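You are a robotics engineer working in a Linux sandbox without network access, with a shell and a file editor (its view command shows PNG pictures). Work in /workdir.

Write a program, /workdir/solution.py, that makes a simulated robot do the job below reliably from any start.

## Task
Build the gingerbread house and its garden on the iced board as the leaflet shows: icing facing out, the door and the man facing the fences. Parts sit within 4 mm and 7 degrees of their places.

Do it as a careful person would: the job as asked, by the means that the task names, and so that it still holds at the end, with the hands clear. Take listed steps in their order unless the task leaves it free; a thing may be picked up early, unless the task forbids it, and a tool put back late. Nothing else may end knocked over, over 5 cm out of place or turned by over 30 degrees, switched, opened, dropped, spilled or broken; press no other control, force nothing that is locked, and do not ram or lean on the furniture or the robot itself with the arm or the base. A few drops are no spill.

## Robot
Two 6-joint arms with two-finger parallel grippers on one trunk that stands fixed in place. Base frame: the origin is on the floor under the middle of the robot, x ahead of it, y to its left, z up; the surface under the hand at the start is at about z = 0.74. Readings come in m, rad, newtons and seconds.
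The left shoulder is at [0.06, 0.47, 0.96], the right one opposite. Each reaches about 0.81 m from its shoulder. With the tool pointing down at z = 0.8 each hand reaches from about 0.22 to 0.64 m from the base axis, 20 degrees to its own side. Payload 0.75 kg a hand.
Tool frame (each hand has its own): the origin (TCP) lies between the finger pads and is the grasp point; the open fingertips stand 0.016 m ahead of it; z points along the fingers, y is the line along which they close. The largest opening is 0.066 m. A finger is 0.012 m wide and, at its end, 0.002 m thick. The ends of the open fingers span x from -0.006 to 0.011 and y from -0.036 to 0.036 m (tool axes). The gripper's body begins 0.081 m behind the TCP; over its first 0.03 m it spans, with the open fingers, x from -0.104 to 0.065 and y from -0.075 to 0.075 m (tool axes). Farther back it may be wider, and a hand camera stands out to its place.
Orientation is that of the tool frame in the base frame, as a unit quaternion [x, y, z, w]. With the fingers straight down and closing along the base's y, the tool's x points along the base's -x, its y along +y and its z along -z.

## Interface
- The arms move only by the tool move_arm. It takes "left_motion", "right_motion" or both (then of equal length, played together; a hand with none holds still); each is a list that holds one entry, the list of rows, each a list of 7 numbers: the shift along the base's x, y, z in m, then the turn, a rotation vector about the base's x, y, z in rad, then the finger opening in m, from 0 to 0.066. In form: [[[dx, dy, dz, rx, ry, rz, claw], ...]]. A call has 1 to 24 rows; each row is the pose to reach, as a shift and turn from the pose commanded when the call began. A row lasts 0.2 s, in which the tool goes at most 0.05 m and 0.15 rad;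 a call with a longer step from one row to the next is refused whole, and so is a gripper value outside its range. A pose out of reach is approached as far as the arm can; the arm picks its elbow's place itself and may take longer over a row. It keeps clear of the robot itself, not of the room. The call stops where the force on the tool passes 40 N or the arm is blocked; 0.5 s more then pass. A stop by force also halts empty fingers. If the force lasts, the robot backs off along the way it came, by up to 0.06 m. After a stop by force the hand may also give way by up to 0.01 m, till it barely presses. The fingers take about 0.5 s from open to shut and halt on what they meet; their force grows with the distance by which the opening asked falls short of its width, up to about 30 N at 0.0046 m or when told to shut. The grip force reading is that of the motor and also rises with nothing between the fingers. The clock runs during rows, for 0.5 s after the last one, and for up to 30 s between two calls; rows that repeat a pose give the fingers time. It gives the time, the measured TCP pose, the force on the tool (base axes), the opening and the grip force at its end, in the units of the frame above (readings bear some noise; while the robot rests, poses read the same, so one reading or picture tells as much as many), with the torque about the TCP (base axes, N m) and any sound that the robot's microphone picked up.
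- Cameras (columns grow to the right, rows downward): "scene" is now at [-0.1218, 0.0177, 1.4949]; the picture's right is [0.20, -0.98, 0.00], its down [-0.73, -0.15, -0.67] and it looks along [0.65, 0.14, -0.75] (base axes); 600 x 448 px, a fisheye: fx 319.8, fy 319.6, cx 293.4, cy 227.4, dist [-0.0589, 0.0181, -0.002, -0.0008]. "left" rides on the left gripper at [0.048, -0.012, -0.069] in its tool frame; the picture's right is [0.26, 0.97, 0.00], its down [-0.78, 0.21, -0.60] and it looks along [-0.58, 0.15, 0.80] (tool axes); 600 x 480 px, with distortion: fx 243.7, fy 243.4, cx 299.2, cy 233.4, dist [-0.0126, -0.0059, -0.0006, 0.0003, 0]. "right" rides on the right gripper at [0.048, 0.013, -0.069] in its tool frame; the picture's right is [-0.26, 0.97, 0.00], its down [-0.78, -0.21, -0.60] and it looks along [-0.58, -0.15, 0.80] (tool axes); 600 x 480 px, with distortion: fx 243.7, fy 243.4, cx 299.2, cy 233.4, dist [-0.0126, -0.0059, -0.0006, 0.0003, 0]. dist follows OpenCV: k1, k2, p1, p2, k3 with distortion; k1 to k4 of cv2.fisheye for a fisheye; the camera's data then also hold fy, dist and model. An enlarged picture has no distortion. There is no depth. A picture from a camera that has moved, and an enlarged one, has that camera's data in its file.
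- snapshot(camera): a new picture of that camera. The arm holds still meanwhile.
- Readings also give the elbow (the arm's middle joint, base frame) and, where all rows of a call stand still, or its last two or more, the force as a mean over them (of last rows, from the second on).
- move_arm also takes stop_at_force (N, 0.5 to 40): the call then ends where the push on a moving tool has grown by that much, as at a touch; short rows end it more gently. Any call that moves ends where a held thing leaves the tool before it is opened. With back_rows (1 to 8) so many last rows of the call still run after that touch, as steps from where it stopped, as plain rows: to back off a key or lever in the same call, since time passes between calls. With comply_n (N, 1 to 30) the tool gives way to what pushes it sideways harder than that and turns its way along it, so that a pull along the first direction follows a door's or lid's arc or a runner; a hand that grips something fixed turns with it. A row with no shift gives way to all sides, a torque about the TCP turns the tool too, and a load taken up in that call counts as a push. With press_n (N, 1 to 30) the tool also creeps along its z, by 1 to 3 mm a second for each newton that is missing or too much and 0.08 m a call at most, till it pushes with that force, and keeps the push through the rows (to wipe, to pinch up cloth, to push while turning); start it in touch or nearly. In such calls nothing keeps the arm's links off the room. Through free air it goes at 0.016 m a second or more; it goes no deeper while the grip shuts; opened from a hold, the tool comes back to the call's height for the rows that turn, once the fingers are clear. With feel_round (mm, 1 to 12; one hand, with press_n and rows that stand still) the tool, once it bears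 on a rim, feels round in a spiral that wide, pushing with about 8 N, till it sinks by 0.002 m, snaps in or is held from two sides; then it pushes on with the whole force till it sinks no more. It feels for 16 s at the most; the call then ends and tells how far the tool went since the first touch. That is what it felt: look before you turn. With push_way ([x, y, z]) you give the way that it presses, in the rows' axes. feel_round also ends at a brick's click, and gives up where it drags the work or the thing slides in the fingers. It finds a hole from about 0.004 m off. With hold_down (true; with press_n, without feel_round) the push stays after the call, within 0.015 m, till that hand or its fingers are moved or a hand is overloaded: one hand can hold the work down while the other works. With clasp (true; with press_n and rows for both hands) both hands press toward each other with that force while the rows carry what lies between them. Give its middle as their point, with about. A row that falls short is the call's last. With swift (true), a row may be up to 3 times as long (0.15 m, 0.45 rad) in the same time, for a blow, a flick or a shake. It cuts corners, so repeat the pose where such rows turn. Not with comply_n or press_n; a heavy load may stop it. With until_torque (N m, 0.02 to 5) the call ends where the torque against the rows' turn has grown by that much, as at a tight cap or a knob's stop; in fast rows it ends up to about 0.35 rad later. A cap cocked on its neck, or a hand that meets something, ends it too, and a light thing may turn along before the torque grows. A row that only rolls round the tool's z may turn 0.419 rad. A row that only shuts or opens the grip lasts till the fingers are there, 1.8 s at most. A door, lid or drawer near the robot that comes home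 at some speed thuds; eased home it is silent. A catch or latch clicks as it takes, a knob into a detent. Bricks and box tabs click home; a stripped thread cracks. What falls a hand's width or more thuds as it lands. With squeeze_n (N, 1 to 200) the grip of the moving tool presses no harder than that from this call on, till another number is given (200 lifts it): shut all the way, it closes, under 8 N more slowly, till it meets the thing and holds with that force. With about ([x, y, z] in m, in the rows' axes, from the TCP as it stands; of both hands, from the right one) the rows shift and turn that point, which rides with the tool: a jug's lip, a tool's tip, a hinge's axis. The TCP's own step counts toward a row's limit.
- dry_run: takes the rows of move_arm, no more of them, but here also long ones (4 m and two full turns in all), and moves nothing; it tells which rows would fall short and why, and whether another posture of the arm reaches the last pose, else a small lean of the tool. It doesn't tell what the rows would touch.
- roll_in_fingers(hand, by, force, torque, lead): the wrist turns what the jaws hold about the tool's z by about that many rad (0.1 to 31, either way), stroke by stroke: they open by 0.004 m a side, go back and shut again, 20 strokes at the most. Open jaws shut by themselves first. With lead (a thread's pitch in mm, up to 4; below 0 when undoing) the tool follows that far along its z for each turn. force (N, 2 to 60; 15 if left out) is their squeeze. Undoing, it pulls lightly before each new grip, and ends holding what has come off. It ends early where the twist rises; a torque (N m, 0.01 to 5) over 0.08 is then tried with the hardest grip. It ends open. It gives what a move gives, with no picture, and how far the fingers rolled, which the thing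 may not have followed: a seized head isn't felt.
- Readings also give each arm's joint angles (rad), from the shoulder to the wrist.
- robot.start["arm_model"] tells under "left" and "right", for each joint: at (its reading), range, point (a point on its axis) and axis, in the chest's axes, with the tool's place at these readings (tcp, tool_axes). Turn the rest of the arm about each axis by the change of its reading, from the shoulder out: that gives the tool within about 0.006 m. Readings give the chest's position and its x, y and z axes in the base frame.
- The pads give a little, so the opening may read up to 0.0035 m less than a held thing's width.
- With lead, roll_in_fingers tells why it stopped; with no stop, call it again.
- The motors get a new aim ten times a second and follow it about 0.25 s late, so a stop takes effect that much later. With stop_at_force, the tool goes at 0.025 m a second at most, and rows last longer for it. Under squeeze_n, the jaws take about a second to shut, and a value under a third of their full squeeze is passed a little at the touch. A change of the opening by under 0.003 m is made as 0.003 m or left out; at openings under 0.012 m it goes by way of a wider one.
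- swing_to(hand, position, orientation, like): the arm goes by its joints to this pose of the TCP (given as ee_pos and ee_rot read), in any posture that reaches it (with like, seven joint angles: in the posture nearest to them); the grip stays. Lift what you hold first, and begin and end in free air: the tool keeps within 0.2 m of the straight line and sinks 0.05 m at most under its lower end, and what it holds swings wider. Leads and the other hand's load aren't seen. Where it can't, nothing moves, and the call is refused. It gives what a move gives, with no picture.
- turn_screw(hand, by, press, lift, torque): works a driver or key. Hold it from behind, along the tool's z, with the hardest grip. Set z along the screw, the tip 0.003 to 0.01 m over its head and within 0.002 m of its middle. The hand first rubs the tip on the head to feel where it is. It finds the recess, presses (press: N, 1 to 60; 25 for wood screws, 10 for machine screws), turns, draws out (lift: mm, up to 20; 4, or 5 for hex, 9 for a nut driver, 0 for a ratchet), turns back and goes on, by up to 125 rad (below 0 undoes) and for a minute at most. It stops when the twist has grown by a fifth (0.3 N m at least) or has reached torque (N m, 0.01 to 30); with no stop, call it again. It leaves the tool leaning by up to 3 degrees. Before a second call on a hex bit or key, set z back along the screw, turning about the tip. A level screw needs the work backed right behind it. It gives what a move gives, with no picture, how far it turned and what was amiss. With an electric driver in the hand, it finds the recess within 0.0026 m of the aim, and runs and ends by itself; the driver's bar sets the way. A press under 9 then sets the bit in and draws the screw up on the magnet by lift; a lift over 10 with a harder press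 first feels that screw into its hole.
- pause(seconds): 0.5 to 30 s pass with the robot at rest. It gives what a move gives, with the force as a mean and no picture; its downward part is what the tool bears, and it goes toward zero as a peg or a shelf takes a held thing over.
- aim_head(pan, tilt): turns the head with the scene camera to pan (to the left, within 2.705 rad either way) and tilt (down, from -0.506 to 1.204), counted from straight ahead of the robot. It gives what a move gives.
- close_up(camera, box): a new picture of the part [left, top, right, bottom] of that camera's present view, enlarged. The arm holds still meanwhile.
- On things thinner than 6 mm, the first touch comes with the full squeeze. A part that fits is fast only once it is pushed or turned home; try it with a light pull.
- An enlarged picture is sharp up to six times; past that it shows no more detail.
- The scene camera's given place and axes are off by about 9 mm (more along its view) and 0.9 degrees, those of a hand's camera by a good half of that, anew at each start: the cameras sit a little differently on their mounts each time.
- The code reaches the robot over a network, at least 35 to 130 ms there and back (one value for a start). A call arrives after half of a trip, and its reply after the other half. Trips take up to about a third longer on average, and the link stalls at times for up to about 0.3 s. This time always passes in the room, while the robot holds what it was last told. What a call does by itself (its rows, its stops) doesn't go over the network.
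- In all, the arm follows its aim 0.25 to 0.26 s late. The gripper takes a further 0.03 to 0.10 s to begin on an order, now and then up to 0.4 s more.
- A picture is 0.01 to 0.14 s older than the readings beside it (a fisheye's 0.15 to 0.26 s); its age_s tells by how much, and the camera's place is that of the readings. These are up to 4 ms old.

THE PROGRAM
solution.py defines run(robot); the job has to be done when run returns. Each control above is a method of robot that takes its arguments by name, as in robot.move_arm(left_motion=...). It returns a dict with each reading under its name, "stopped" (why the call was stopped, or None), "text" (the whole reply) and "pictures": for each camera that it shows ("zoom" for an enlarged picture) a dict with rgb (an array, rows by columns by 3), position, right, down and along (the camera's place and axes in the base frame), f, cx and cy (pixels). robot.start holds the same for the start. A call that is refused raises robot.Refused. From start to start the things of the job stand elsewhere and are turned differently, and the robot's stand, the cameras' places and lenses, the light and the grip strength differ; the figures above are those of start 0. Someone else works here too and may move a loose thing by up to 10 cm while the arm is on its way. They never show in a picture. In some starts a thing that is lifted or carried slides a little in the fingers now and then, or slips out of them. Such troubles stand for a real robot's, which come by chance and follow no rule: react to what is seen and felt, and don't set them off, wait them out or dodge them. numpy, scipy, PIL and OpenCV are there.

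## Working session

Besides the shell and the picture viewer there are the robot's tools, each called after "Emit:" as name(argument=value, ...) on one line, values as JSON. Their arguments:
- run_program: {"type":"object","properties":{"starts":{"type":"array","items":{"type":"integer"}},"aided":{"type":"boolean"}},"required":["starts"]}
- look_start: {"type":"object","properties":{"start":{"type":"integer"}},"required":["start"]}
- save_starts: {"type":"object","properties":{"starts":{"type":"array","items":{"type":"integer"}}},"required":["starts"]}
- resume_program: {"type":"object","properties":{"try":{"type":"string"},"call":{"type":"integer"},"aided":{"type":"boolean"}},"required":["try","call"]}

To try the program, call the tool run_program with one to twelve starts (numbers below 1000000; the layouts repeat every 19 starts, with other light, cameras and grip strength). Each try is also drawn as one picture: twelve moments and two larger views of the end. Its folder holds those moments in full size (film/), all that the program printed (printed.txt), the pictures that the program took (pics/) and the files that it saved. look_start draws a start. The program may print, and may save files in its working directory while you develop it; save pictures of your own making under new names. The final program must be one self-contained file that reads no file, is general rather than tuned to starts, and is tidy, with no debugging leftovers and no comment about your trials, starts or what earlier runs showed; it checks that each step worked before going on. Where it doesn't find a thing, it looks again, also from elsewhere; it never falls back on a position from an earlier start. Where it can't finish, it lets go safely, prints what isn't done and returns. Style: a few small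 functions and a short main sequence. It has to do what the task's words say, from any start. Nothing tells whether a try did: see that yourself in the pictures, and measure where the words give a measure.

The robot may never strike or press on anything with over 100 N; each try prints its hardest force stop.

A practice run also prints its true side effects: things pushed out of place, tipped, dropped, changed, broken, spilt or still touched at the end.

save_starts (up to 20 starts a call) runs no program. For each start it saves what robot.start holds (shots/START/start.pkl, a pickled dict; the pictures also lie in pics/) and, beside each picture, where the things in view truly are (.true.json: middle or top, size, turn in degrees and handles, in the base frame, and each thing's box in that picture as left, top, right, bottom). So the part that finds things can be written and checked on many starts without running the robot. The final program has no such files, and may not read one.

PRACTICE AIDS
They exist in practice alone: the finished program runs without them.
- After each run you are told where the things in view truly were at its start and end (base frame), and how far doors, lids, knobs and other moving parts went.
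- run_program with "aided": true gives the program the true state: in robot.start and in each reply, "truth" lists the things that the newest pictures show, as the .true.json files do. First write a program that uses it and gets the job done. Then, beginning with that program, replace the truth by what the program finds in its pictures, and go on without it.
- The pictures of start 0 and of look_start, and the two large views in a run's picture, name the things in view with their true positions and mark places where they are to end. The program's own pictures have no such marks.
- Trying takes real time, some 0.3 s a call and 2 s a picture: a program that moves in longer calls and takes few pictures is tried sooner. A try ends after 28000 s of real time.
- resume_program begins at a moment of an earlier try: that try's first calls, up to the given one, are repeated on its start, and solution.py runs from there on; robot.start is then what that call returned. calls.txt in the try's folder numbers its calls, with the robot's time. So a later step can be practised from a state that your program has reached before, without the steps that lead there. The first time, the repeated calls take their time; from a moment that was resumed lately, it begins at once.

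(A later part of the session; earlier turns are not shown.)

```bash
cd /workdir && cat src/c_eye.py src/d_arm.py
```

```text
# ---------------------------------------------------------------- matching solids to a picture

GRAIN = 0.5 * MM  # the models are no finer than this, however near a camera comes
Match = namedtuple('Match', 'twist information share count size')


def tint(colours):
    """Hue and saturation in two numbers that hardly change with shade, and the brightness."""
    c = np.asarray(colours, np.float32) + np.float32(12)
    total = c[..., 0] + c[..., 1] + c[..., 2]
    return (c[..., 0] - c[..., 1]) / total, (c[..., 1] - c[..., 2]) / total, total


def alike(seen, colours):
    """How well colours match, from 0 to 1."""
    (a, b, light), (a0, b0, light0) = tint(seen), tint(colours)
    variance = np.maximum(0.06 ** 2, 0.27 ** 2 * (a0 ** 2 + b0 ** 2))
    return np.exp(-((a - a0) ** 2 + (b - b0) ** 2) / (2 * variance) - np.log(light / light0) ** 2 / (2 * 0.4 ** 2))


def tint_miss(seen, own, other):
    """How ill colours fit one side of an edge, where they may be mixed with some of the other side's."""
    (a, b, _), (a0, b0, _), (a1, b1, _) = tint(seen), tint(own[:, None]), tint((0.6 * own + 0.4 * other)[:, None])
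    da, db = a1 - a0, b1 - b0
    t = np.clip(((a - a0) * da + (b - b0) * db) / (da * da + db * db + 1e-6), -0.3, 1)
    return ((a - a0 - t * da) ** 2 + (b - b0 - t * db) ** 2) / (2 * 0.07 ** 2)


def without_stripes(colours):
    """Makes red count as white."""
    red = np.clip(colours @ np.float32([1, -3, 2]), 0, np.maximum(colours[..., 0] - colours[..., 1], 0))
    return colours + red[..., None] * np.float32([0, 1, 1])


def render(solids, eye, rays):
    """The depth and the shaded colour that solids (solid, pose) give along rays from the eye."""
    depth, colour = np.full(len(rays), 9.0), np.tile(np.array(WALL, float), (len(rays), 1))
    for solid, T in solids:
        d, normal, c = solid.cast(apply(inv(T), eye), rays @ T[:3, :3])
        hit = d < depth
        depth[hit], colour[hit] = d[hit], c[hit] * (0.65 + 0.7 * (normal[hit] @ T[2, :3]).clip(-0.2, 0.5))[:, None]
    return depth, colour


class View:
    """An undistorted picture. T is the camera's pose; solids (owner: solid, pose) is what is expected in it."""

    def __init__(self, picture, camera):
        self.camera, self.T, self.solids = camera, camera.T, {}
        self.f, self.c = picture['f'], np.array([picture['cx'], picture['cy']])
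        self.image = picture['rgb'].astype(np.float32)
        self.size = np.array(self.image.shape[1::-1])
        self.blurred, self.gain = {}, np.ones(3)

    def grid(self, step):
        return np.stack(np.meshgrid(*(np.arange(0.0, n, step) for n in self.size)), -1)

    def project(self, points):
        return points[..., :2] / np.maximum(points[..., 2:], 1e-3) * self.f + self.c

    def rays(self, pixels):
        return np.concatenate([(pixels - self.c) / self.f, np.ones((*pixels.shape[:-1], 1))], -1) @ self.T[:3, :3].T

    def ground(self, pixels, height=0.0):
        """The points at this height over the table that show at these pixels."""
        rays = self.rays(pixels)
        return self.T[:3, 3] + rays * (TABLE + height - self.T[2, 3]) / np.minimum(rays[..., 2:], -0.05)

    def read(self, pixels, blur):
        """The picture's colours at these pixels, free of the camera's colour cast."""
        if blur not in self.blurred:
            self.blurred[blur] = cv2.GaussianBlur(self.image, (0, 0), blur)
        found = cv2.remap(self.blurred[blur], pixels.astype(np.float32), None, cv2.INTER_LINEAR,
                          borderMode=cv2.BORDER_REPLICATE)
        return found / self.gain.astype(np.float32)

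    def expect(self, pixels):
        depth, colour = render(self.solids.values(), self.T[:3, 3], self.rays(pixels.reshape(-1, 2)))
        return depth.reshape(pixels.shape[:-1]), colour.reshape(*pixels.shape[:-1], 3)

    def balance(self):
        """Finds the camera's brightness and colour cast from the things that fill this and its earlier pictures."""
        pixels = self.grid(16)
        (depth, colour), seen = self.expect(pixels), self.read(pixels, 1.5) * self.gain
        ratio = np.log((seen + 1) / (colour + 1))[(depth < 9) & (colour.max(-1) > 70) & (seen.max(-1) > 55)]
        if len(ratio) > 50:
            self.camera.gains.append(np.exp(np.median(ratio - ratio[:, 1:2], 0) + np.median(ratio[:, 1])))
        self.gain = np.median(self.camera.gains[-9:], 0)


class Outline:
    """Marks on the edges that a thing shows at the pose T: their pixels and normals, the colours on both sides,
    and how they move with a twist of the thing."""

    def __init__(self, view, thing, T, most):
        self.view, self.kind = view, thing.kind
        solid = view.solids[thing][0]
        view.solids[thing] = solid, T
        local = inv(view.T) @ T
        ends = solid.lines(inv(local)[:3, 3])
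        a, b = (apply(local, solid.corners[ends[:, k]]) for k in (0, 1))
        length = norm(b - a) * view.f / np.maximum(np.minimum(a[:, 2], b[:, 2]), 0.05)
        total = np.cumsum(length)
        run = np.arange(1, total[-1], max(3.0, total[-1] / 6000))
        edge = np.searchsorted(total, run)
        points = b[edge] + ((total[edge] - run) / length[edge])[:, None] * (a - b)[edge]
        pixels = view.project(points)
        normals = unit(view.project(points + 1e-3 * (b - a)[edge]) - pixels)[:, ::-1] * (1, -1)
        normals *= np.maximum(1, GRAIN * view.f / points[:, 2:].clip(0.05))
        keep = np.flatnonzero((points[:, 2] > 0.02) & np.all((pixels > 4) & (pixels < view.size - 5), 1))
        keep = keep[::len(keep) // (4 * most) + 1]
        keep = keep[view.expect(pixels[keep])[0] > points[keep, 2] - 0.4 * MM]
        across = np.array([[-1], [1]]) * normals[keep, None]
        depths, sides = view.expect(pixels[keep, None] + 1.2 * across)
        if len(keep):  # where the background isn't as expected, it is taken as it is seen
            seen = view.read(pixels[keep, None] + 5 * across, 1.5)
            strange = (depths > points[keep, 2:] + 15 * MM) & (np.maximum(alike(seen, sides), alike(seen, sides[:, ::-1])) < 0.3)
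            sides[strange] = seen[strange]
        strong = np.flatnonzero(norm(sides[:, 1] - sides[:, 0]) > 35)
        strong = strong[np.linspace(0, len(strong) - 1, min(most, len(strong))).astype(int)]
        self.pixels, self.normals, self.sides = pixels[keep[strong]], normals[keep[strong]], sides[strong]
        self.points = apply(inv(local), points[keep[strong]])
        self.move(T)

    def move(self, T):
        local = inv(self.view.T) @ T
        p = apply(local, self.points)
        self.pixels = self.view.project(p)
        flow = (local[:2, :3] - (p[:, :2] / p[:, 2:])[:, :, None] * local[2, :3]) * (self.view.f / p[:, 2])[:, None, None]
        self.flow = np.concatenate([flow, np.cross(self.points[:, None], flow)], 2)

    def likeness(self, pixels, blur):
        """For each mark (rows) at each of its trial pixels (columns): the step in colour, and its worth from 0 to 1."""
        seen = [self.view.read(pixels + s * (1.0 + blur) * self.normals[:, None], blur) for s in (-1, 1)]
        if self.kind is CANDY:
            seen = [without_stripes(colours) for colours in seen]
        wanted = (self.sides[:, 1] - self.sides[:, 0]).astype(np.float32)
        step = ((seen[1] - seen[0]) @ (wanted / norm(wanted)[:, None])[:, :, None])[..., 0]
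        miss = sum(tint_miss(seen[k], self.sides[:, k], self.sides[:, 1 - k]) for k in (0, 1)) if self.kind else 0
        return step, np.clip(step / (0.45 * norm(wanted)[:, None]), 0, 1) * np.exp(-miss)

    def edges(self, reach):
        """Each mark's three likeliest edges along its normal: their offsets, in lengths of the normal, and their worth."""
        t = np.arange(-reach - 1, reach + 2.0)
        step, worth = self.likeness(self.pixels[:, None] + t[:, None] * self.normals[:, None], 0.6)
        left, mid, right = step[:, :-2], step[:, 1:-1], step[:, 2:]
        worth = np.where((mid > left) & (mid >= right) & (mid > 9), worth[:, 1:-1], 0)
        offsets = t[1:-1] + np.clip(0.5 * (left - right) / np.minimum(left - 2 * mid + right, -1e-6), -0.5, 0.5)
        order = np.argsort(-worth, axis=1)[:, :3]
        return np.take_along_axis(offsets, order, 1), np.take_along_axis(worth, order, 1)


def rough_fit(outline, prior):
    """Slides an outline over the picture as far as the prior allows, coarse to fine; returns the best twist."""
    root = np.linalg.cholesky(prior)
    _, sizes, modes = np.linalg.svd((outline.flow @ root).reshape(-1, 6) / np.sqrt(len(outline.flow)), full_matrices=False)
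    moves = (outline.flow @ root @ modes.T).astype(np.float32)

    def search(start, pair, reach, blur):
        steps = [np.arange(-(n := int(min(reach, 3.3 * s) / (1.3 * blur))), n + 1) * 1.3 * blur / s if k in pair else [0]
                 for k, s in enumerate(sizes + 1e-9)]
        trials = start + np.array(list(itertools.product(*steps)))
        worth = outline.likeness(outline.pixels[:, None] + (moves @ trials.T).transpose(0, 2, 1), blur)[1].mean(0)
        return trials, worth * (1 - 0.012 * (trials ** 2).sum(1))

    coarse = int(np.clip(sizes[0] / 5, 1, 8))
    trials, worth = search(np.zeros(6), (0, 1), 30 * coarse, coarse)
    rivals = []
    while len(rivals) < 4 and (worth.max() > 0 or not rivals):
        best = trials[worth.argmax()] if rivals else np.zeros(6)
        worth[norm((trials - best) * sizes) < 3 * coarse] = 0
        for blur in sorted({coarse, (coarse + 1) // 2, (coarse + 3) // 4, 1}, reverse=True):
            for pair in (0, 1), (2, 3), (4, 5), (0, 1):
                near, value = search(best, pair, (6 if blur == coarse else 4) * blur, blur)
                best = near[value.argmax()]
        rivals.append((value.max(), tuple(best)))
    return root @ modes.T @ max(rivals)[1]


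def fit(view, thing, T, prior):
    """Fits a thing to the picture, from the pose T on. The match holds the twist from there, the information
    about it, the share of the marks that were found, their number, and the outline's size in pixels."""
    outline, stiffness = Outline(view, thing, T, 160), inv(prior)
    x = rough_fit(outline, prior) if len(outline.points) >= 15 else np.zeros(6)
    for reach, widths in (8, (4, 3, 2, 1.5)), (4, (1.5, 1, 0.8)), (3, (0.8, 0.7)):
        if reach > 3:
            outline = Outline(view, thing, T @ nudge(x), 450)
        if len(outline.points) < 15:
            return Match(x, np.zeros((6, 6)), 0.0, len(outline.points), 0.0)
        outline.move(T @ nudge(x))
        offsets, worth = outline.edges(reach)
        J, change = np.einsum('ij,ijk->ik', outline.normals, outline.flow) / norm(outline.normals)[:, None] ** 2, np.zeros(6)
        for width in np.repeat(widths, 2):
            miss = offsets - (J @ change)[:, None]
            weight = worth / (1 + (miss / width) ** 2) ** 2
            pick = np.arange(len(J)), weight.argmax(1)
            weighted = J.T * weight[pick] * min(1, 70 / len(J)) / max(1, width) ** 2
            information = weighted @ J
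            change = np.linalg.solve(information + stiffness, weighted @ offsets[pick] - stiffness @ x)
        x = twist_of(nudge(x) @ nudge(change))
    found = (np.abs(miss[pick]) < 1.3) & (worth[pick] > 0.15)
    return Match(x, information, found.mean(), len(found), norm(outline.pixels.std(0)))


class Search:
    """Seeks a group of solids (solid, pose within the group) among the colours that nothing known explains."""

    def __init__(self, view, group, step):
        self.view, self.group, self.step, pixels = view, group, step, view.grid(step)
        self.radius = max(solid.radius for solid, _ in group)
        self.palette = 0.9 * np.unique(np.vstack([solid.colours for solid, _ in group]), axis=0)
        self.depth, expected = view.expect(pixels)
        seen, leaflets = view.read(pixels, 0.4 * step), [item for item in view.solids.values() if item[0] is LEAFLET.look]
        printed = render(leaflets, view.T[:3, 3], view.rays(pixels).reshape(-1, 3))[0].reshape(self.depth.shape)
        usual = np.where(printed <= self.depth.clip(max=8), 1, alike(seen, expected))
        if any(solid is CANDY.look for solid, _ in group):
            seen = without_stripes(seen)
        self.gains = alike(seen[..., None, :], self.palette) - usual[..., None]

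    def cells(self, points):
        """The rows and columns of the grid in which points show, and whether they do."""
        local = apply(inv(self.view.T), points)
        index = (self.view.project(local) / self.step).round().astype(int)
        inside = index.clip(0, np.array(self.depth.shape[::-1]) - 1)
        u, v = inside[..., 0], inside[..., 1]
        return v, u, (u == index[..., 0]) & (v == index[..., 1]) & (self.depth[v, u] > local[..., 2] - 25 * MM)

    def explains(self, T, shifts, n):
        """How much the group explains at the pose T with each of these shifts: in all, and of what shows of it.
        It is sampled by n x n rays."""
        eye, middle = self.view.T[:3, 3], apply(T @ self.group[0][1], self.group[0][0].centre)
        across = np.linspace(-1.1, 1.1, n) * self.radius
        offsets = np.stack(np.meshgrid(across, across), -1).reshape(-1, 2) @ axes(middle - eye, self.view.T[:3, 1])[:, :2].T
        rays = middle - eye + offsets
        depth, colour = render([(solid, T @ local) for solid, local in self.group], eye, rays)
        v, u, shown = self.cells((eye + rays * depth[:, None])[depth < 9] + shifts[:, None])
        gain = (self.gains[v, u, alike(colour[depth < 9, None], self.palette).argmax(1)] * shown).sum(1)
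        return gain, gain / (shown.sum(1) + 3)

    def spots(self, rests, table):
        """The likeliest spots for the group, of those on the table."""
        spots = table_spots(table, self.radius / 6)
        v, u, shown = self.cells(spots + self.group[0][0].centre[2].clip(0.008, 0.012) * Z)
        blur = 0.4 * self.radius * self.view.f / norm(spots.mean(0) - self.view.T[:3, 3]) / self.step
        hints = [cv2.GaussianBlur(gain.clip(0.2), (0, 0), blur)[v, u] * shown for gain in self.gains.transpose(2, 0, 1)]
        spots = spots[np.unique([np.argsort(-hint)[:500] for hint in hints])]
        middle = spots.mean(0)
        gain = np.max([self.explains(pose(middle) @ S @ rest, spots - middle, 26)[0] for S in SPINS for rest in rests[:3]], 0)
        while gain.max() > 2:
            yield (spot := spots[gain.argmax()])
            gain[norm(spots - spot) < 0.8 * self.radius] = 0

    def poses(self, spot, rests):
        """The likeliest poses of the group near a spot."""
        def best(poses, reach, n):
            shifts = np.stack(np.meshgrid(*[np.linspace(-reach, reach, n) * self.radius] * 2, [0]), -1).reshape(-1, 3)
            found = [(T, *self.explains(T, shifts, 40)) for T in poses]
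            return sorted(((gain[k] * lowness(self.group[0][0], T), share[k], pose(shifts[k]) @ T)
                           for T, gain, share in found for k in [gain.argmax()]), key=lambda item: -item[0])

        fine = []
        for *_, T in best([pose(spot) @ S @ rest for S in SPINS for rest in rests], 0.6, 13)[:5]:
            pivot = pose(apply(T, self.group[0][0].centre))
            fine.append(best(pivot @ turn(2, np.arange(-9, 10, 3) * DEG) @ inv(pivot) @ T, 0.12, 9)[0])
        fine.sort(key=lambda item: -item[0])
        return [T for gain, share, T in fine[:3] if gain > 0.8 * fine[0][0] and share > 0.22]


def lowness(solid, T):
    """A weight that favours the lower of two poses that look the same."""
    return np.exp(-8 * (apply(T, solid.centre)[2] - TABLE))


def table_spots(table, spacing, margin=0.0):
    """A grid of spots on the table's top that lie `margin` inside its edge."""
    grid = [np.arange(table.low[0, k] + 0.3 * spacing, table.high[0, k], spacing) for k in (0, 1)]
    spots, sides = np.stack(np.meshgrid(*grid, [TABLE]), -1).reshape(-1, 3), table.planes[np.abs(table.planes[:, 2]) < 0.5]
    return spots[(spots @ sides[:, :3].T + sides[:, 3]).max(1) < -margin]


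# ---------------------------------------------------------------- what the robot believes

class Belief:
    """A Kalman filter over the errors of all frames."""

    def __init__(self):
        self.frames, self.P = [], np.zeros((0, 0))

    def between(self, camera, thing):
        """How the errors twist a thing as the camera sees it, and that twist's covariance."""
        H = adjoint(inv(thing.T)) @ (thing.jacobian() - camera.jacobian())
        return H, H @ self.P @ H.T

    def update(self, H, information, pull, final):
        gain = self.P @ H.T @ inv(np.eye(6) + information @ H @ self.P @ H.T)
        for frame in self.frames:
            frame.correct(gain[frame.index] @ pull)
        if final:
            self.P = self.P - gain @ information @ H @ self.P
            self.P = (self.P + self.P.T) / 2


class Frame:
    """A pose that is estimated in its parent's frame. doubt is the covariance of its error, a twist in its own
    axes; slack is that of what may happen to it unseen."""

    def __init__(self, belief, parent=None, local=HERE, doubt=0, kind=None):
        self.belief, self.kind, self.index = belief, kind, slice(len(belief.P), len(belief.P) + 6)
        belief.frames.append(self)
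        belief.P = np.pad(belief.P, (0, 6))
        self.put(parent, local, doubt)
        self.known = kind is None

    def put(self, parent, local, doubt, slack=0):
        self.parent, self.local, self.slack, self.known = parent, local, slack, True
        self.belief.P[self.index] = self.belief.P[:, self.index] = 0
        self.belief.P[self.index, self.index] = doubt

    @property
    def T(self):
        return self.parent.T @ self.local if self.parent else self.local

    def twists(self):
        return adjoint(self.T)

    def jacobian(self):
        J = self.parent.jacobian() if self.parent else np.zeros((6, len(self.belief.P)))
        J[:, self.index] = self.twists()
        return J

    def correct(self, change):
        self.local = self.local @ nudge(change)

    def fade(self, keep, doubt):
        """Forgets a part of the error that was found, which is new each time."""
        P = self.belief.P
        P[self.index] *= keep
        P[:, self.index] *= keep
        P[self.index, self.index] += (1 - keep ** 2) * doubt
        self.local = nudge(keep * twist_of(self.local))


# ---------------------------------------------------------------- the arms

AXES = 2, 1, 1, 2, 1, 2
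LINKS = at(), at(), at(60, 0, 300), at(z=300), at(), at()
WRIST = at(z=199.7)
MASSES = ((0.79, 1, at(20, 0, 200)), (0.32, 2, at(z=105)), (0.41, 2, at(z=250)), (0.115, 4, at(z=47)), (0.75, 5, at(-12, 0, 100)))
LOWER, UPPER = np.array([-3, -1.7, 0.5, -2.6, 0.25, -2.95]), np.array([3, 1.2, 2.8, 2.6, 2.1, 2.95])
LEVERS = np.array([0.7, 0.7, 0.5, 0.25, 0.25, 0.15])  # about how far each joint moves the hand, a radian
PLAY = np.array([0.13, 0.24, 0.15, 0.08, 0.13, 0.12]) * DEG  # how far friction lets an unloaded joint trail its aim
DROOP = np.array([0, 0.146, 0.126, 0.65, 0.32, 0.66]) * DEG  # how far each joint yields, a newton metre
WOBBLE = spread(0.8, 0.45, at(z=-150))  # the part of the hand's error that changes with the posture
WIDE, SQUEEZE = 66, 20


def camera_pose(picture):
    return pose(picture['position'], axes(picture['along'], picture['down']))


def strain(q):
    """How near joint angles are to their limits; infinite beyond them."""
    room = np.minimum(q - LOWER, UPPER - q)
    return np.where((room > 0).all(-1), 2 * (np.clip(1 - room / 0.5, 0, 1) ** 2).sum(-1), np.inf)


class Arm(Frame):
    """The tool's frame as the joint angles q give it; its errors are those of the joints' readings."""

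    def __init__(self, robot, belief, name, side):
        base = Frame(belief, None, HERE, spread(3, (0.3, 0.3, 0.4), at(450, 0, 800)))
        super().__init__(belief, base, HERE, np.diag(np.array([1.5, 0.7, 0.7, 3, 2, 4]) * DEG) ** 2)
        self.robot, self.name, self.side, self.offsets, self.way = robot, name, side, np.zeros(6), np.zeros(6)
        self.shoulder, self.signs = at(60, 470 * side, 960), np.array([-side, 1, 1, -side, 1, -side])
        self.note(robot.start)
        self.hand = Frame(belief, self, HERE, WOBBLE)
        self.camera = Frame(belief, self.hand, inv(self.local) @ camera_pose(robot.start['pictures'][name]), spread(4, 0.5))
        self.camera.name, self.camera.gains = name, [np.ones(3)]
        self.palm, self.lens = palm(side)
        self.aim, self.claw, self.load = self.rest(self.q)[0], min(self.gap, WIDE), None
        self.home = self.angles(pose((0.22, 0.62 * side, 1.08), axes(-Z, Y)))

    def chain(self, q):
        """The frames of the six joints and of the tool."""
        frames = [self.shoulder]
        for k in range(6):
            frames.append(frames[-1] @ LINKS[k] @ turn(AXES[k], self.signs[k] * q[..., k]))
        return frames[1:] + [frames[-1] @ WRIST]

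    def angles(self, T):
        """The joint angles that put the tool at T; not numbers where it is out of reach."""
        x, y, z = np.moveaxis((inv(self.shoulder) @ T @ inv(WRIST))[..., :3, 3], -1, 0)
        upper, fore, kink = np.hypot(0.06, 0.3), 0.3, np.arctan2(0.06, 0.3)
        cosine = (x * x + y * y + z * z - upper ** 2 - fore ** 2) / (2 * upper * fore)
        bend, heading = np.arccos(np.where(np.abs(cosine) <= 1, cosine, np.nan)), np.arctan2(y, x)
        lean = np.arctan2(np.hypot(x, y), z) - np.arctan2(fore * np.sin(bend), upper + fore * np.cos(bend))
        M = turn(1, -lean - bend) @ turn(2, -heading) @ T
        return self.signs * np.stack([heading, lean - kink, bend + kink, np.arctan2(M[..., 1, 2], M[..., 0, 2]),
                                      np.arccos(M[..., 2, 2].clip(-1, 1)), np.arctan2(M[..., 2, 1], -M[..., 2, 0])], -1)

    def solve(self, T):
        """The readings of the joints with which the hand is truly at T."""
        return self.angles(inv(self.parent.T) @ T @ inv(self.hand.local)) - self.offsets

    def true_chain(self, q):
        return [self.parent.T @ T for T in self.chain(q + self.offsets)]

    def pivots(self, frames):
        """A point on each joint's axis, and that axis."""
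        return np.array([T[:3, 3] for T in frames[:6]]), np.array([s * T[:3, k] for T, k, s in zip(frames, AXES, self.signs)])

    def twists(self):
        points, ways = self.pivots(self.true_chain(self.q))
        return np.vstack([np.cross(points, ways).T, ways.T])

    def correct(self, change):
        self.offsets = self.offsets + change
        self.local = self.chain(self.q + self.offsets)[-1]

    def rest(self, q):
        """The aim with which their weight alone would leave the joints at q, and how far friction lets them trail it."""
        frames = self.chain(q)
        points, ways = self.pivots(frames)
        droop = DROOP * sum((np.cross((frames[k] @ centre)[:3, 3] - points, -9.81 * mass * Z) * ways).sum(1) * (np.arange(6) <= k)
                            for mass, k, centre in MASSES)
        return q - droop, PLAY + 0.5 * np.abs(droop)

    def bodies(self, q, gap):
        """The arm's solids with their poses at these joint angles; the fingers come first."""
        frames = self.true_chain(q)
        hand = frames[6] @ self.hand.local
        return [(fingers(round(gap)), hand), (self.lens, hand), (self.palm, hand), (FOREARM, frames[2]), (UPPER_ARM, frames[1])]

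    def note(self, reply):
        read = pose(reply[self.name + '_ee_pos'], Rotation.from_quat(reply[self.name + '_ee_rot']).as_matrix())
        joints = np.delete(reply[self.name + '_joint angles'], 2)
        q = self.angles(read)
        self.q, self.gap = q if np.abs(q - joints).max() < 0.05 else joints, reply[self.name + '_finger_gap'] / MM
        self.correct(0)

    def play(self, aims, touching, **options):
        """Sends rows that aim at these joint angles. In free air, where the joints stop tells what they truly aim at."""
        before, start = self.q, self.chain(self.aim)[-1]
        rows = [[*map(float, step_between(start, T)), float(self.claw * MM)] for T in self.chain(aims)[-1]]
        reply = self.robot.move_arm(**{self.name + '_motion': [rows]}, **options)
        self.note(reply)
        (free, play), moved, self.aim = self.rest(self.q), self.q - before, aims[-1]
        self.hand.fade(np.exp(-(np.abs(moved) @ LEVERS / 0.4) ** 2), WOBBLE)
        if reply['stopped']:
            self.aim = free
            raise Trouble(f'the {self.name} arm stopped: {reply["stopped"]}')
        if not touching:
            seen = np.where(np.abs(moved) > 1 * DEG, free + play * np.sign(self.way), np.clip(self.aim, free - play, free + play))
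            self.aim = self.aim + 0.3 * np.clip(seen - self.aim, -0.7 * DEG, 0.7 * DEG)

    def drive(self, path, pause, touching=False):
        """Goes through these joint angles, one a row, aiming past them by what friction and weight take away.
        The first rows only take up the joints' play."""
        steps, aims = np.diff([self.q, *path], axis=0), []
        for q, step in zip([self.q] * pause + list(path), [steps[0]] * pause + list(steps)):
            free, play = self.rest(q)
            self.way = np.where(np.abs(step) > 0.01 * DEG, np.sign(step), self.way)
            aims.append(free + play * self.way)
        for chunk in np.array_split(aims, (len(aims) + 23) // 24):
            self.play(chunk, touching or len(aims) > 24)

    def sweep(self, goal):
        """Moves by the joints, slowing down toward the end."""
        path = np.linspace(self.q, goal, 200)
        tool = self.chain(path)[-1]
        rows = np.cumsum([max(norm(s[:3]) / 0.034, norm(s[3:]) / 0.11) for s in map(step_between, tool, tool[1:])])
        n = int(rows[-1] + 0.8) + 1
        shares = np.cumsum([*[1] * (n - 1), 0.3])
        self.drive(path[1:][np.searchsorted(rows, shares / shares[-1] * rows[-1]).clip(max=198)], 1)

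    def glide(self, T, pace, touching=False):
        """Moves the hand in a straight line, by `pace` mm a row."""
        start = self.hand.T
        step = step_between(start, T)
        n = int(max(norm(step[:3]), 0.2 * norm(step[3:])) / (pace * MM)) + 1
        path = self.solve(np.array([blend(start, T, k / n) for k in range(1, n + 1)]))
        if not np.abs(np.diff([self.q, *path], axis=0)).max() < 0.5 or path[:, 2].min() < 0.4:
            raise Trouble(f'the {self.name} arm can\'t reach')
        self.drive(path, 2, touching)

    def miss(self, T):
        """How far the hand is from the pose T, in mm at 8 cm from the grasp point."""
        step = step_between(self.hand.T, T)
        return np.hypot(norm(step[:3]), 0.08 * norm(step[3:])) / MM

    def settle(self, T, within, pace=5):
        """Glides to T through free air, and corrects a few times till it is there."""
        for _ in range(3):
            if self.miss(T) > within:
                self.glide(T, pace)
        if self.miss(T) > 4:
            raise Trouble(f'something holds the {self.name} hand back')

    def push(self, T, way):
        """Glides to T in touch with things; tells by how many mm the hand falls short along the way."""
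        self.glide(T, 3, True)
        return (T - self.hand.T)[:3, 3] @ unit(way) / MM

    def grip(self, gap):
        self.claw = gap
        self.play(self.aim[None], True, squeeze_n=SQUEEZE)
```

```bash
cd /workdir && cat src/e_world.py src/f_plan.py
```

```text
# ---------------------------------------------------------------- looking and finding

GROUND = Solid([(box(100, 1300, -1100, 1100, 700, TABLE / MM), CLOTH)])
WINDOW_SIZE = spread(5, 6)  # how far off a pose may be that was found by its colours


class World:
    def __init__(self, robot):
        self.robot, self.belief, self.table = robot, Belief(), GROUND
        self.arms = Arm(robot, self.belief, 'left', 1), Arm(robot, self.belief, 'right', -1)
        self.scene = Frame(self.belief)
        self.scene.name, self.scene.gains, self.lenses = 'scene', [np.ones(3)], robot.start['pictures']
        self.things = []
        self.board, self.leaflet = self.add(BOARD), self.add(LEAFLET)
        self.stands = [self.add(kind) for kind in STANDS]
        for stand in self.stands:
            for kind, local in STANDS[stand.kind]:
                lay(self.add(kind), stand, local, 0.7)
        self.loose = [self.add(kind) for kind in LOOSE]

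    def add(self, kind):
        self.things.append(Frame(self.belief, kind=kind))
        return self.things[-1]

    def present(self):
        """The things whose places are known."""
        return [thing for thing in self.things if thing.known and (thing.parent is None or thing.parent.known)]

    def carried_by(self, thing):
        return [other for other in self.things if other.parent is thing and other.known]

    def holder(self, part):
        return next((arm for arm in self.arms if arm.load is part), None)

    def other(self, arm):
        return self.arms[arm is self.arms[0]]

    def obstacles(self, *but, arms=()):
        things = [(thing.kind.core, thing.T) for thing in self.present() if thing not in but]
        return [(GROUND, HERE), (TRUNK, HERE), *things, *(body for arm in arms for body in arm.bodies(arm.q, arm.gap))]

    def stage(self, view):
        """Tells a view where its camera and all things are believed to be."""
        view.T, view.solids = view.camera.T, {thing: (thing.kind.look, thing.T) for thing in self.present()}
        view.solids.update(table=(self.table, HERE), trunk=(TRUNK, HERE))
        for arm in self.arms:
            bodies = arm.bodies(arm.q, arm.gap)
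            view.solids[arm.hand] = bodies[0]
            if view.camera is not arm.camera:
                view.solids.update({(arm, k): body for k, body in enumerate(bodies[1:])})

    def picture(self, camera, points, margin=0.0):
        """A view that is enlarged on these points and `margin` metres around them."""
        lens = self.lenses[camera.name]
        size, p = np.array(lens['rgb'].shape[1::-1]), apply(inv(camera.T), points)
        angle = np.arctan2(norm(p[:, :2]), p[:, 2]).clip(max=1.25)
        radius = angle * (1 + lens['dist'][0] * angle ** 2) if lens.get('model') == 'fisheye' else np.tan(angle)
        pixels = unit(p[:, :2]) * radius[:, None] * lens['f'] + (lens['cx'], lens['cy'])
        rim = 6 + margin * lens['f'] / norm(p).mean()
        low, high = (pixels.min(0) - rim).clip(0, size), (pixels.max(0) + rim).clip(0, size)
        half = np.maximum((high - low) / 2, max(45, (high - low).max() / 4))
        middle = ((low + high) / 2).clip(half, size - half)
        reply = self.robot.close_up(camera=camera.name, box=[int(v) for v in (*(middle - half), *(middle + half))])
        view = View(reply['pictures']['zoom'], camera)
        self.stage(view)
        view.balance()
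        return view


def corners(*things):
    return np.vstack([apply(thing.T, thing.kind.core.corners) for thing in things])


def upright(thing, T):
    """The frame at the middle of a thing at T that has the base's axes, as seen from the thing."""
    return pose(thing.kind.core.corners.mean(0), T[:3, :3].T)


def lay(part, support, local, doubt):
    """Notes that a part now rests on a support, or on the table."""
    middle = upright(part, support.T @ local if support else local)
    part.put(support, local, spread(doubt, 1.5 * doubt, middle), spread((2.5, 2.5, 2), 3, middle))


def evidence(doubt, information, pull):
    """How well a prior of this covariance explains a measurement, as a logarithm."""
    mix = np.eye(6) + information @ doubt
    return (pull @ doubt @ np.linalg.solve(mix, pull) - np.linalg.slogdet(mix)[1]) / 2


def search_room(world, view, thing, window):
    """The covariance of the twist over which a thing is sought in a view."""
    prior = world.belief.between(view.camera, thing)[1] + thing.slack + spread(0.3, 0.2)
    return prior if window is None else inv(inv(prior) + inv(window))


def measure(world, view, thing, window=None):
    """Matches a thing to a view and learns from it. Tells whether it is there, or None if it can't show."""
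    for last in False, True:
        world.stage(view)
        prior = search_room(world, view, thing, window)
        match = fit(view, thing, thing.T, prior)
        if match.count < 30 or match.share < 0.5:
            return None if match.count < 30 else False
        centre = view.solids[thing][0].centre
        sight = apply(inv(thing.T), view.T[:3, 3]) - centre
        bias = spread((0.12, 0.12, 0.12 + 0.25 * norm(sight) / match.size / MM), 0.12, pose(centre, axes(sight, (0.3, 0.9, 0.1))))
        if thing.kind and thing.kind.round:
            bias += spread(0, (0, 0, 1000))
        soften = inv(np.eye(6) + match.information @ bias)
        information, pull = soften @ match.information, soften @ (match.information + inv(prior)) @ match.twist
        H, doubt = world.belief.between(view.camera, thing)
        if evidence(doubt + thing.slack, information, pull) > evidence(doubt, information, pull) + 2:
            world.belief.P[thing.index, thing.index] += thing.slack
        last = last or (norm(apply(nudge(match.twist), centre) - centre) < 3 * MM and norm(match.twist[3:]) < 2 * DEG)
        world.belief.update(H, information, pull, last)
        if last:
            return True


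def look(world, camera, thing, *more, around=()):
    """Takes a picture of a thing, measures the other things and then it, and tells whether it is there."""
    doubt = world.belief.between(camera, thing)[1]
    margin = 12 * MM + 2 * np.sqrt(np.trace(doubt[:3, :3]))
    view = world.picture(camera, np.vstack([corners(thing), *around]), margin)
    for other in more:
        measure(world, view, other)
    return measure(world, view, thing)


def try_poses(world, view, thing, poses):
    """Puts a thing at the one of these poses that matches the view best; tells whether it is there."""
    def put(T):
        doubt = ((80, 80, 0.3), (0.1, 0.1, 20)) if thing.kind.steady else ((80, 80, 2), (8, 8, 20))
        thing.put(None, T, spread(*doubt, upright(thing, T)), spread((3, 3, 0), (0, 0, 3), upright(thing, T)))
        world.stage(view)

    def share(T):
        put(T)
        return fit(view, thing, T, search_room(world, view, thing, WINDOW_SIZE)).share * lowness(thing.kind.core, T)

    if poses:
        put(max(poses, key=share) if len(poses) > 1 else poses[0])
        thing.known = bool(measure(world, view, thing, WINDOW_SIZE))
    return thing.known


def seek(world, wide, thing, tries=3):
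    """Seeks a lost thing, with what it carries, in a wide view and in close-ups of the likeliest spots."""
    members = [thing, *world.carried_by(thing)]
    group = [(member.kind.look, HERE if member is thing else member.local) for member in members]
    thing.known = False
    world.stage(wide)
    search = Search(wide, group, 2)
    for spot in itertools.islice(search.spots(thing.kind.rests, world.table), tries):
        view = world.picture(wide.camera, spot[None], 1.5 * search.radius)
        if try_poses(world, view, thing, Search(view, group, 3).poses(spot, thing.kind.rests)):
            return True
    return False


def overview(world):
    """A view of the whole table from the head; the table's outline is taken from it."""
    view = world.picture(world.scene, np.array([(0.22, y, TABLE) for y in (-0.72, 0, 0.72)] + [(0.85, 0, 1.1)]))
    pixels = view.grid(2)
    ground, seen = view.ground(pixels), view.read(pixels, 1.5) * view.gain
    middle = seen[(np.abs(ground[..., :2] - (0.55, 0)) < (0.25, 0.55)).all(-1)]
    blueness = np.log((middle[:, 2] + 20) / (middle[:, 0] + 20))
    view.gain = np.median(middle[blueness > np.quantile(blueness, 0.6)], 0) / CLOTH
    world.scene.gains = [view.gain] * 9
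    cloth = (alike(seen / view.gain, CLOTH) > 0.6) & (tint(seen / view.gain)[2] > 250)
    _, labels, sizes, _ = cv2.connectedComponentsWithStats(cv2.erode(cloth.astype(np.uint8), np.ones((3, 3))))
    top = ground[np.isin(labels, np.flatnonzero(sizes[:, 4] > 0.1 * sizes[1:, 4].max())[1:]), :2] / MM
    outline = cv2.approxPolyDP(cv2.convexHull(top.astype(np.float32)), 8, True)[:, 0]
    world.table = Solid([([(x, y, TABLE / MM - z) for x, y in outline for z in (0, 25)], CLOTH)])
    return view


# ---------------------------------------------------------------- planning

BACK = at(z=-60)  # from a grip to where the open hand hovers before it
HAND_OVER, STOP_OVER = 5, 4  # what these cost, in the measure of strain
Grips = namedtuple('Grips', 'poses pinches gaps costs swaps')


def opening(pinch):
    return min(WIDE, round(pinch.width) + 9)


def pads(pinch):
    """Where a pinch's point lies in the tool's frame."""
    return at(finger_middle(TIP - pinch.depth), 0, TIP - pinch.depth)


@functools.cache
def grips_of(kind):
    """The hand's poses on a part, with their pinches, openings and costs, and the cost of a hand-over between any two."""
    poses, pinches = [], []
    for pinch in kind.pinches:
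        frames = [pose(np.array(pinch.point) * MM, axes(np.cross(pinch.axis, Y if pinch.axis[1] ** 2 < 0.4 else X), s * pinch.axis))
                  for s in (1, -1)]
        for lean in (0, 5, -5) if kind in (DOOR, WINDOW) and pinch.axis is Y and pinch.point[2] > 50 else (0,):
            hands = np.vstack([T @ turn(1, np.arange(0, 360, 15) * DEG) @ turn(0, lean * DEG) @ inv(pads(pinch)) for T in frames])
            free = clearance(palm(1)[0], hands, [(kind.core, HERE)], 9 * MM) > 8 * MM
            for back, need in (0, 1), (15, 1), (35, 1), (60, 10):
                free &= clearance(fingers(opening(pinch)), hands @ at(z=-back), [(kind.core, HERE)], 11 * MM) > need * MM
            poses.append(hands[free])
            pinches += [pinch._replace(cost=pinch.cost + 0.6 * abs(lean))] * free.sum()
    poses = np.vstack(poses)
    swaps = np.min([swap_costs(S @ poses, poses) for S in kind.turns[::len(kind.turns) // 5 + 1]], 0)
    return Grips(poses, pinches, np.array([*map(opening, pinches)]), np.array([pinch.cost for pinch in pinches]), swaps)


def swap_costs(given, taken):
    """The cost of a hand-over between any two of these poses of the hands, judged by a few balls along each hand."""
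    balls = np.array([(3, 10, 7), (2, -6, 12), (0, -30, 20), (0, -58, 26), (0, -110, 60), (50, -88, 22), (-85, -118, 42)]) * MM
    a, b = (apply(poses, np.insert(balls[:, :2], 1, 0, axis=1)) for poses in (given, taken))
    room = functools.reduce(np.minimum, (cdist(a[:, i], b[:, j]) - balls[i, 2] - balls[j, 2]
                                         for i, j in itertools.product(range(len(balls)), repeat=2)))
    return np.where(room > 5 * MM, HAND_OVER + 2 * np.clip(1 - room / (20 * MM), 0, 1), np.inf)


def room_of(arm, q, gap, obstacles, within, load=None):
    """How near the arm comes to the obstacles at each of these joint angles; its bulky parts need 6 mm more."""
    (claws, hands), *bulk = arm.bodies(q, gap)
    room = clearance(claws, hands, obstacles, within)
    if load:
        room = clearance(load.kind.core, hands @ load.local, obstacles, within, room)
    for solid, poses in bulk[:3]:
        room = clearance(solid, poses, obstacles, within + 6 * MM, room + 6 * MM) - 6 * MM
    return room


def stance_costs(arm, hands, gaps, way, obstacles):
    """The cost of gripping or letting go at each of these poses, with the hover behind it and the part's way from it."""
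    stops = [hands, hands @ BACK, pose(way[-1]) @ hands, hands @ at(z=-25), *(pose(shift) @ hands for shift in way[:-1] if shift.any())]
    q = arm.solve(np.array(stops))
    costs = np.where(np.abs(q - q[0]).max((0, 2)) < 1.2, strain(q).max(0), np.inf)
    for gap in np.unique(gaps):
        worst = np.full(len(hands), np.inf)
        for k, need in enumerate([1, 6, 4] + [1] * (len(stops) - 3)):
            live = np.flatnonzero((gaps == gap) & np.isfinite(costs) & (worst > 0))
            worst[live] = np.minimum(worst[live], room_of(arm, q[k, live], gap, obstacles, (need + 7) * MM) / MM - need)
        costs += np.where(worst > 0, 3 * np.clip(1 - worst / 7, 0, 1) ** 2, np.inf)
    return costs


def grip_costs(world, part, T, way, arm, poses, gaps):
    """For each grip (columns) and each of the part's turns (rows): the cost of an arm's using it on the part at T."""
    hands = T @ part.kind.turns[:, None] @ poses
    costs = stance_costs(arm, hands.reshape(-1, 4, 4), np.tile(gaps, len(hands)), way, world.obstacles(part))
    return costs.reshape(hands.shape[:2])


def bearers(world, place):
    """The gables, if the place hangs on them."""
    on_house = place.kind in (SIDE, ROOF, CANDY) and abs(place.local[1, 3] - 35 * MM) < MM
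    return [part for part in world.carried_by(world.board) if part.kind in (DOOR, WINDOW)] if on_house else []


def seat_of(world, place):
    """The pose in which a part is held at a place and the shifts of its way, in the base's frame.
    A place between the gables follows them as they lean."""
    gables, shift = bearers(world, place), 0
    if len(gables) == 2:
        height = 60 * MM if place.kind is SIDE else 90 * MM
        shift = np.clip(np.mean([apply(part.local, height * Z)[1] for part in gables]) - 35 * MM, -2.5 * MM, 2.5 * MM)
    return world.board.T @ pose(shift * Y) @ place.local @ place.lean, place.way * MM @ world.board.T[:3, :3].T


def free_places(world, part):
    """Places where a part can be put down for a while: the board's front yard for a roof, and spots on the table."""
    yard = clearance(ROOF.core, (world.board.T @ YARD.local)[None], world.obstacles(part, world.board), 0.01)
    yield [YARD] if part.kind is ROOF and yard > 4 * MM else []
    reach = part.kind.core.radius
    spots = np.array([pose(spot) for spot in table_spots(world.table, 0.03, 0.7 * reach + 0.01)])
    disc = Solid([(lathe(0, 0, [(reach / MM, 2), (reach / MM, 30)], 12), CLOTH)])
    spots = spots[clearance(disc, spots, world.obstacles(part)[1:], 0.02) > 10 * MM]
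    ease = [np.abs(norm(spots[:, :2, 3] - arm.shoulder[:2, 3]) - 0.42) for arm in world.arms]
    best = {cost.argmin() for cost in (*ease, np.maximum(*ease))} if len(spots) else ()
    yield [Place(part.kind, inv(world.board.T) @ spots[k] @ S @ part.kind.rests[0], YARD.way) for k in best for S in SPINS[:12:3]]


def costs_to_go(world, part, goals, stops):
    """For each arm and grip: what it costs to get the part from there to one of the goals. Also the stops, each
    with the cost of going on from it."""
    def stances(place):
        return np.array([grip_costs(world, part, *seat_of(world, place), arm, grips.poses, grips.gaps).min(0) for arm in world.arms])

    grips = grips_of(part.kind)
    final, between = np.min([stances(goal) + goal.cost for goal in goals], 0), [stances(stop) for stop in stops]
    value = final + grips.costs
    for _ in range(2):
        stops = [stop._replace(cost=STOP_OVER + (costs + value).min()) for stop, costs in zip(stops, between)]
        handed = (grips.swaps + value[::-1, None]).min(2)
        value = grips.costs + np.min([final, handed, *(costs + stop.cost for costs, stop in zip(between, stops))], 0)
    return value, stops


def meeting(world, part, giver, grip):
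    """The giver's joint angles for handing the part to the other arm in this grip, or None."""
    taker, grips = world.other(giver), grips_of(part.kind)
    given, best = inv(part.local), (np.inf, None)
    obstacles = world.obstacles(part)
    for S in part.kind.turns[::len(part.kind.turns) // 12 + 1]:
        taken = S @ grips.poses[grip]
        hands = np.array([part.local @ taken @ at(z=-back) for back in (0, 20, 40, 60)])
        own = [(solid, HERE) for solid in (fingers(opening(giver.pinch)), giver.lens, giver.palm)]
        if min(clearance(solid, hands, own, 0.01).min() for solid in (fingers(grips.gaps[grip]), taker.lens, taker.palm)) < 3 * MM:
            continue
        across = given[:3, 2] - taken[:3, 2]
        frame = pose(part.kind.core.centre, axes(across, given[:3, 2] + taken[:3, 2] + 0.1 * given[:3, 0]))
        poses = np.array([pose((x, y, z), axes(-giver.side * Y + tilt * X, X)) @ R @ inv(frame) for R in SPINS[::2]
                          for x in (0.33, 0.41) for y in (-0.06, 0, 0.06) for z in (0.93, 0.98, 1.04) for tilt in (0, 0.4, -0.4)])
        q = [arm.solve(poses @ T) for arm, T in ((giver, given), (giver, given @ BACK), (taker, taken), (taker, taken @ BACK))]
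        costs = sum(map(strain, q)) + 12 * (poses @ frame)[:, 2, 3] + 0.3 * np.abs(q[0] - giver.q) @ LEVERS
        costs[~(np.maximum(np.abs(q[0] - q[1]), np.abs(q[2] - q[3])).max(1) < 1)] = np.inf
        for k in np.argsort(costs)[:60]:
            if costs[k] < best[0] and all(room_of(arm, angles[k, None], 30, obstacles, 0.03, part if angles is q[0] else None) > 0.025
                                          for arm, angles in zip((giver, giver, taker, taker), q)):
                best = costs[k], (q[0][k], taken)
    return best[1]


def route(world, arm, goal):
    """Joint angles by which an arm gets to the goal. It keeps the clearer of all things, the farther it is from both ends."""
    obstacles, ends = world.obstacles(arm.load, arms=[world.other(arm)]), np.array([arm.q, goal])
    gap = arm.gap if arm.load else max(arm.gap, arm.claw)
    spare = room_of(arm, ends, gap, obstacles, 0.03, arm.load)

    def free(q):
        need = (np.minimum(0.7 * spare, spare - MM) + 0.1 * np.abs(q[:, None] - ends) @ LEVERS).min(1).clip(max=0.022)
        return room_of(arm, q, gap, obstacles, 0.025, arm.load) >= need

    chance, hands = np.random.default_rng(0), arm.true_chain(ends)[-1]
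    nodes = [arm.home, *arm.solve(hands @ BACK), *arm.solve(at(z=60) @ hands), *arm.solve(at(z=120) @ hands)]
    nodes += [end + (0, -up, out * up, 0, 0, 0) for end in (*ends, ends.mean(0)) for up in (0.1, 0.2, 0.35, 0.6) for out in (0, 0.7)]
    for count in 0, 15, 100:
        nodes += [chance.normal(end, (0.3, 0.3, 0.3, 0.3, 0.3, 0.2)) - (0, 0.2, 0, 0, 0, 0) for end in (*ends, ends.mean(0)) for _ in range(count)]
        q = np.array([node for node in nodes if np.isfinite(strain(node))])
        q = np.vstack([ends, q[free(q)]])
        lengths, passed = np.abs(q[:, None] - q) @ LEVERS + 0.1, set()
        for _ in range(150):
            before, path = dijkstra(lengths, indices=1, return_predecessors=True)[1], [0]
            while path[-1] >= 0:
                path.append(before[path[-1]])
            if len(path) == 2:
                break
            for a, b in itertools.pairwise(path[:-1]):
                if (a, b) not in passed and not free(np.linspace(q[a], q[b], int(lengths[a, b] / 0.02))).all():
                    lengths[a, b] = lengths[b, a] = np.inf
                    break
                passed.add((a, b))
            else:
                return q[path[1:-1]]
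    raise Trouble(f'no way for the {arm.name} arm')


def travel(world, arm, goal):
    if np.abs(goal - arm.q) @ LEVERS > 0.004:
        for q in route(world, arm, goal):
            arm.sweep(q)


def park(world, *arms):
    for arm in arms:
        if np.abs(arm.q - arm.home).max() > 0.1:
            travel(world, arm, arm.home)


def viewpoints(world, arm, target, distance, room):
    """Joint angles from which an arm's camera sees a point past the fingertips, the easiest first."""
    sights = [turn(2, heading) @ turn(1, (90 + slope) * DEG) @ S for heading in np.arange(0, 360, 30) * DEG
              for slope in (45, 62, 80) for S in SPINS[::4]]
    q = arm.solve(pose(target) @ np.array(sights) @ at(z=-distance / MM) @ turn(0, -18 * DEG) @ inv(arm.camera.local))
    q = q[strain(q) < 1.5]
    q = q[room_of(arm, q, WIDE, world.obstacles(arm.load), room + MM, arm.load) > room]
    return q[np.argsort(strain(q) + 0.3 * np.abs(q - arm.q) @ LEVERS)]
```

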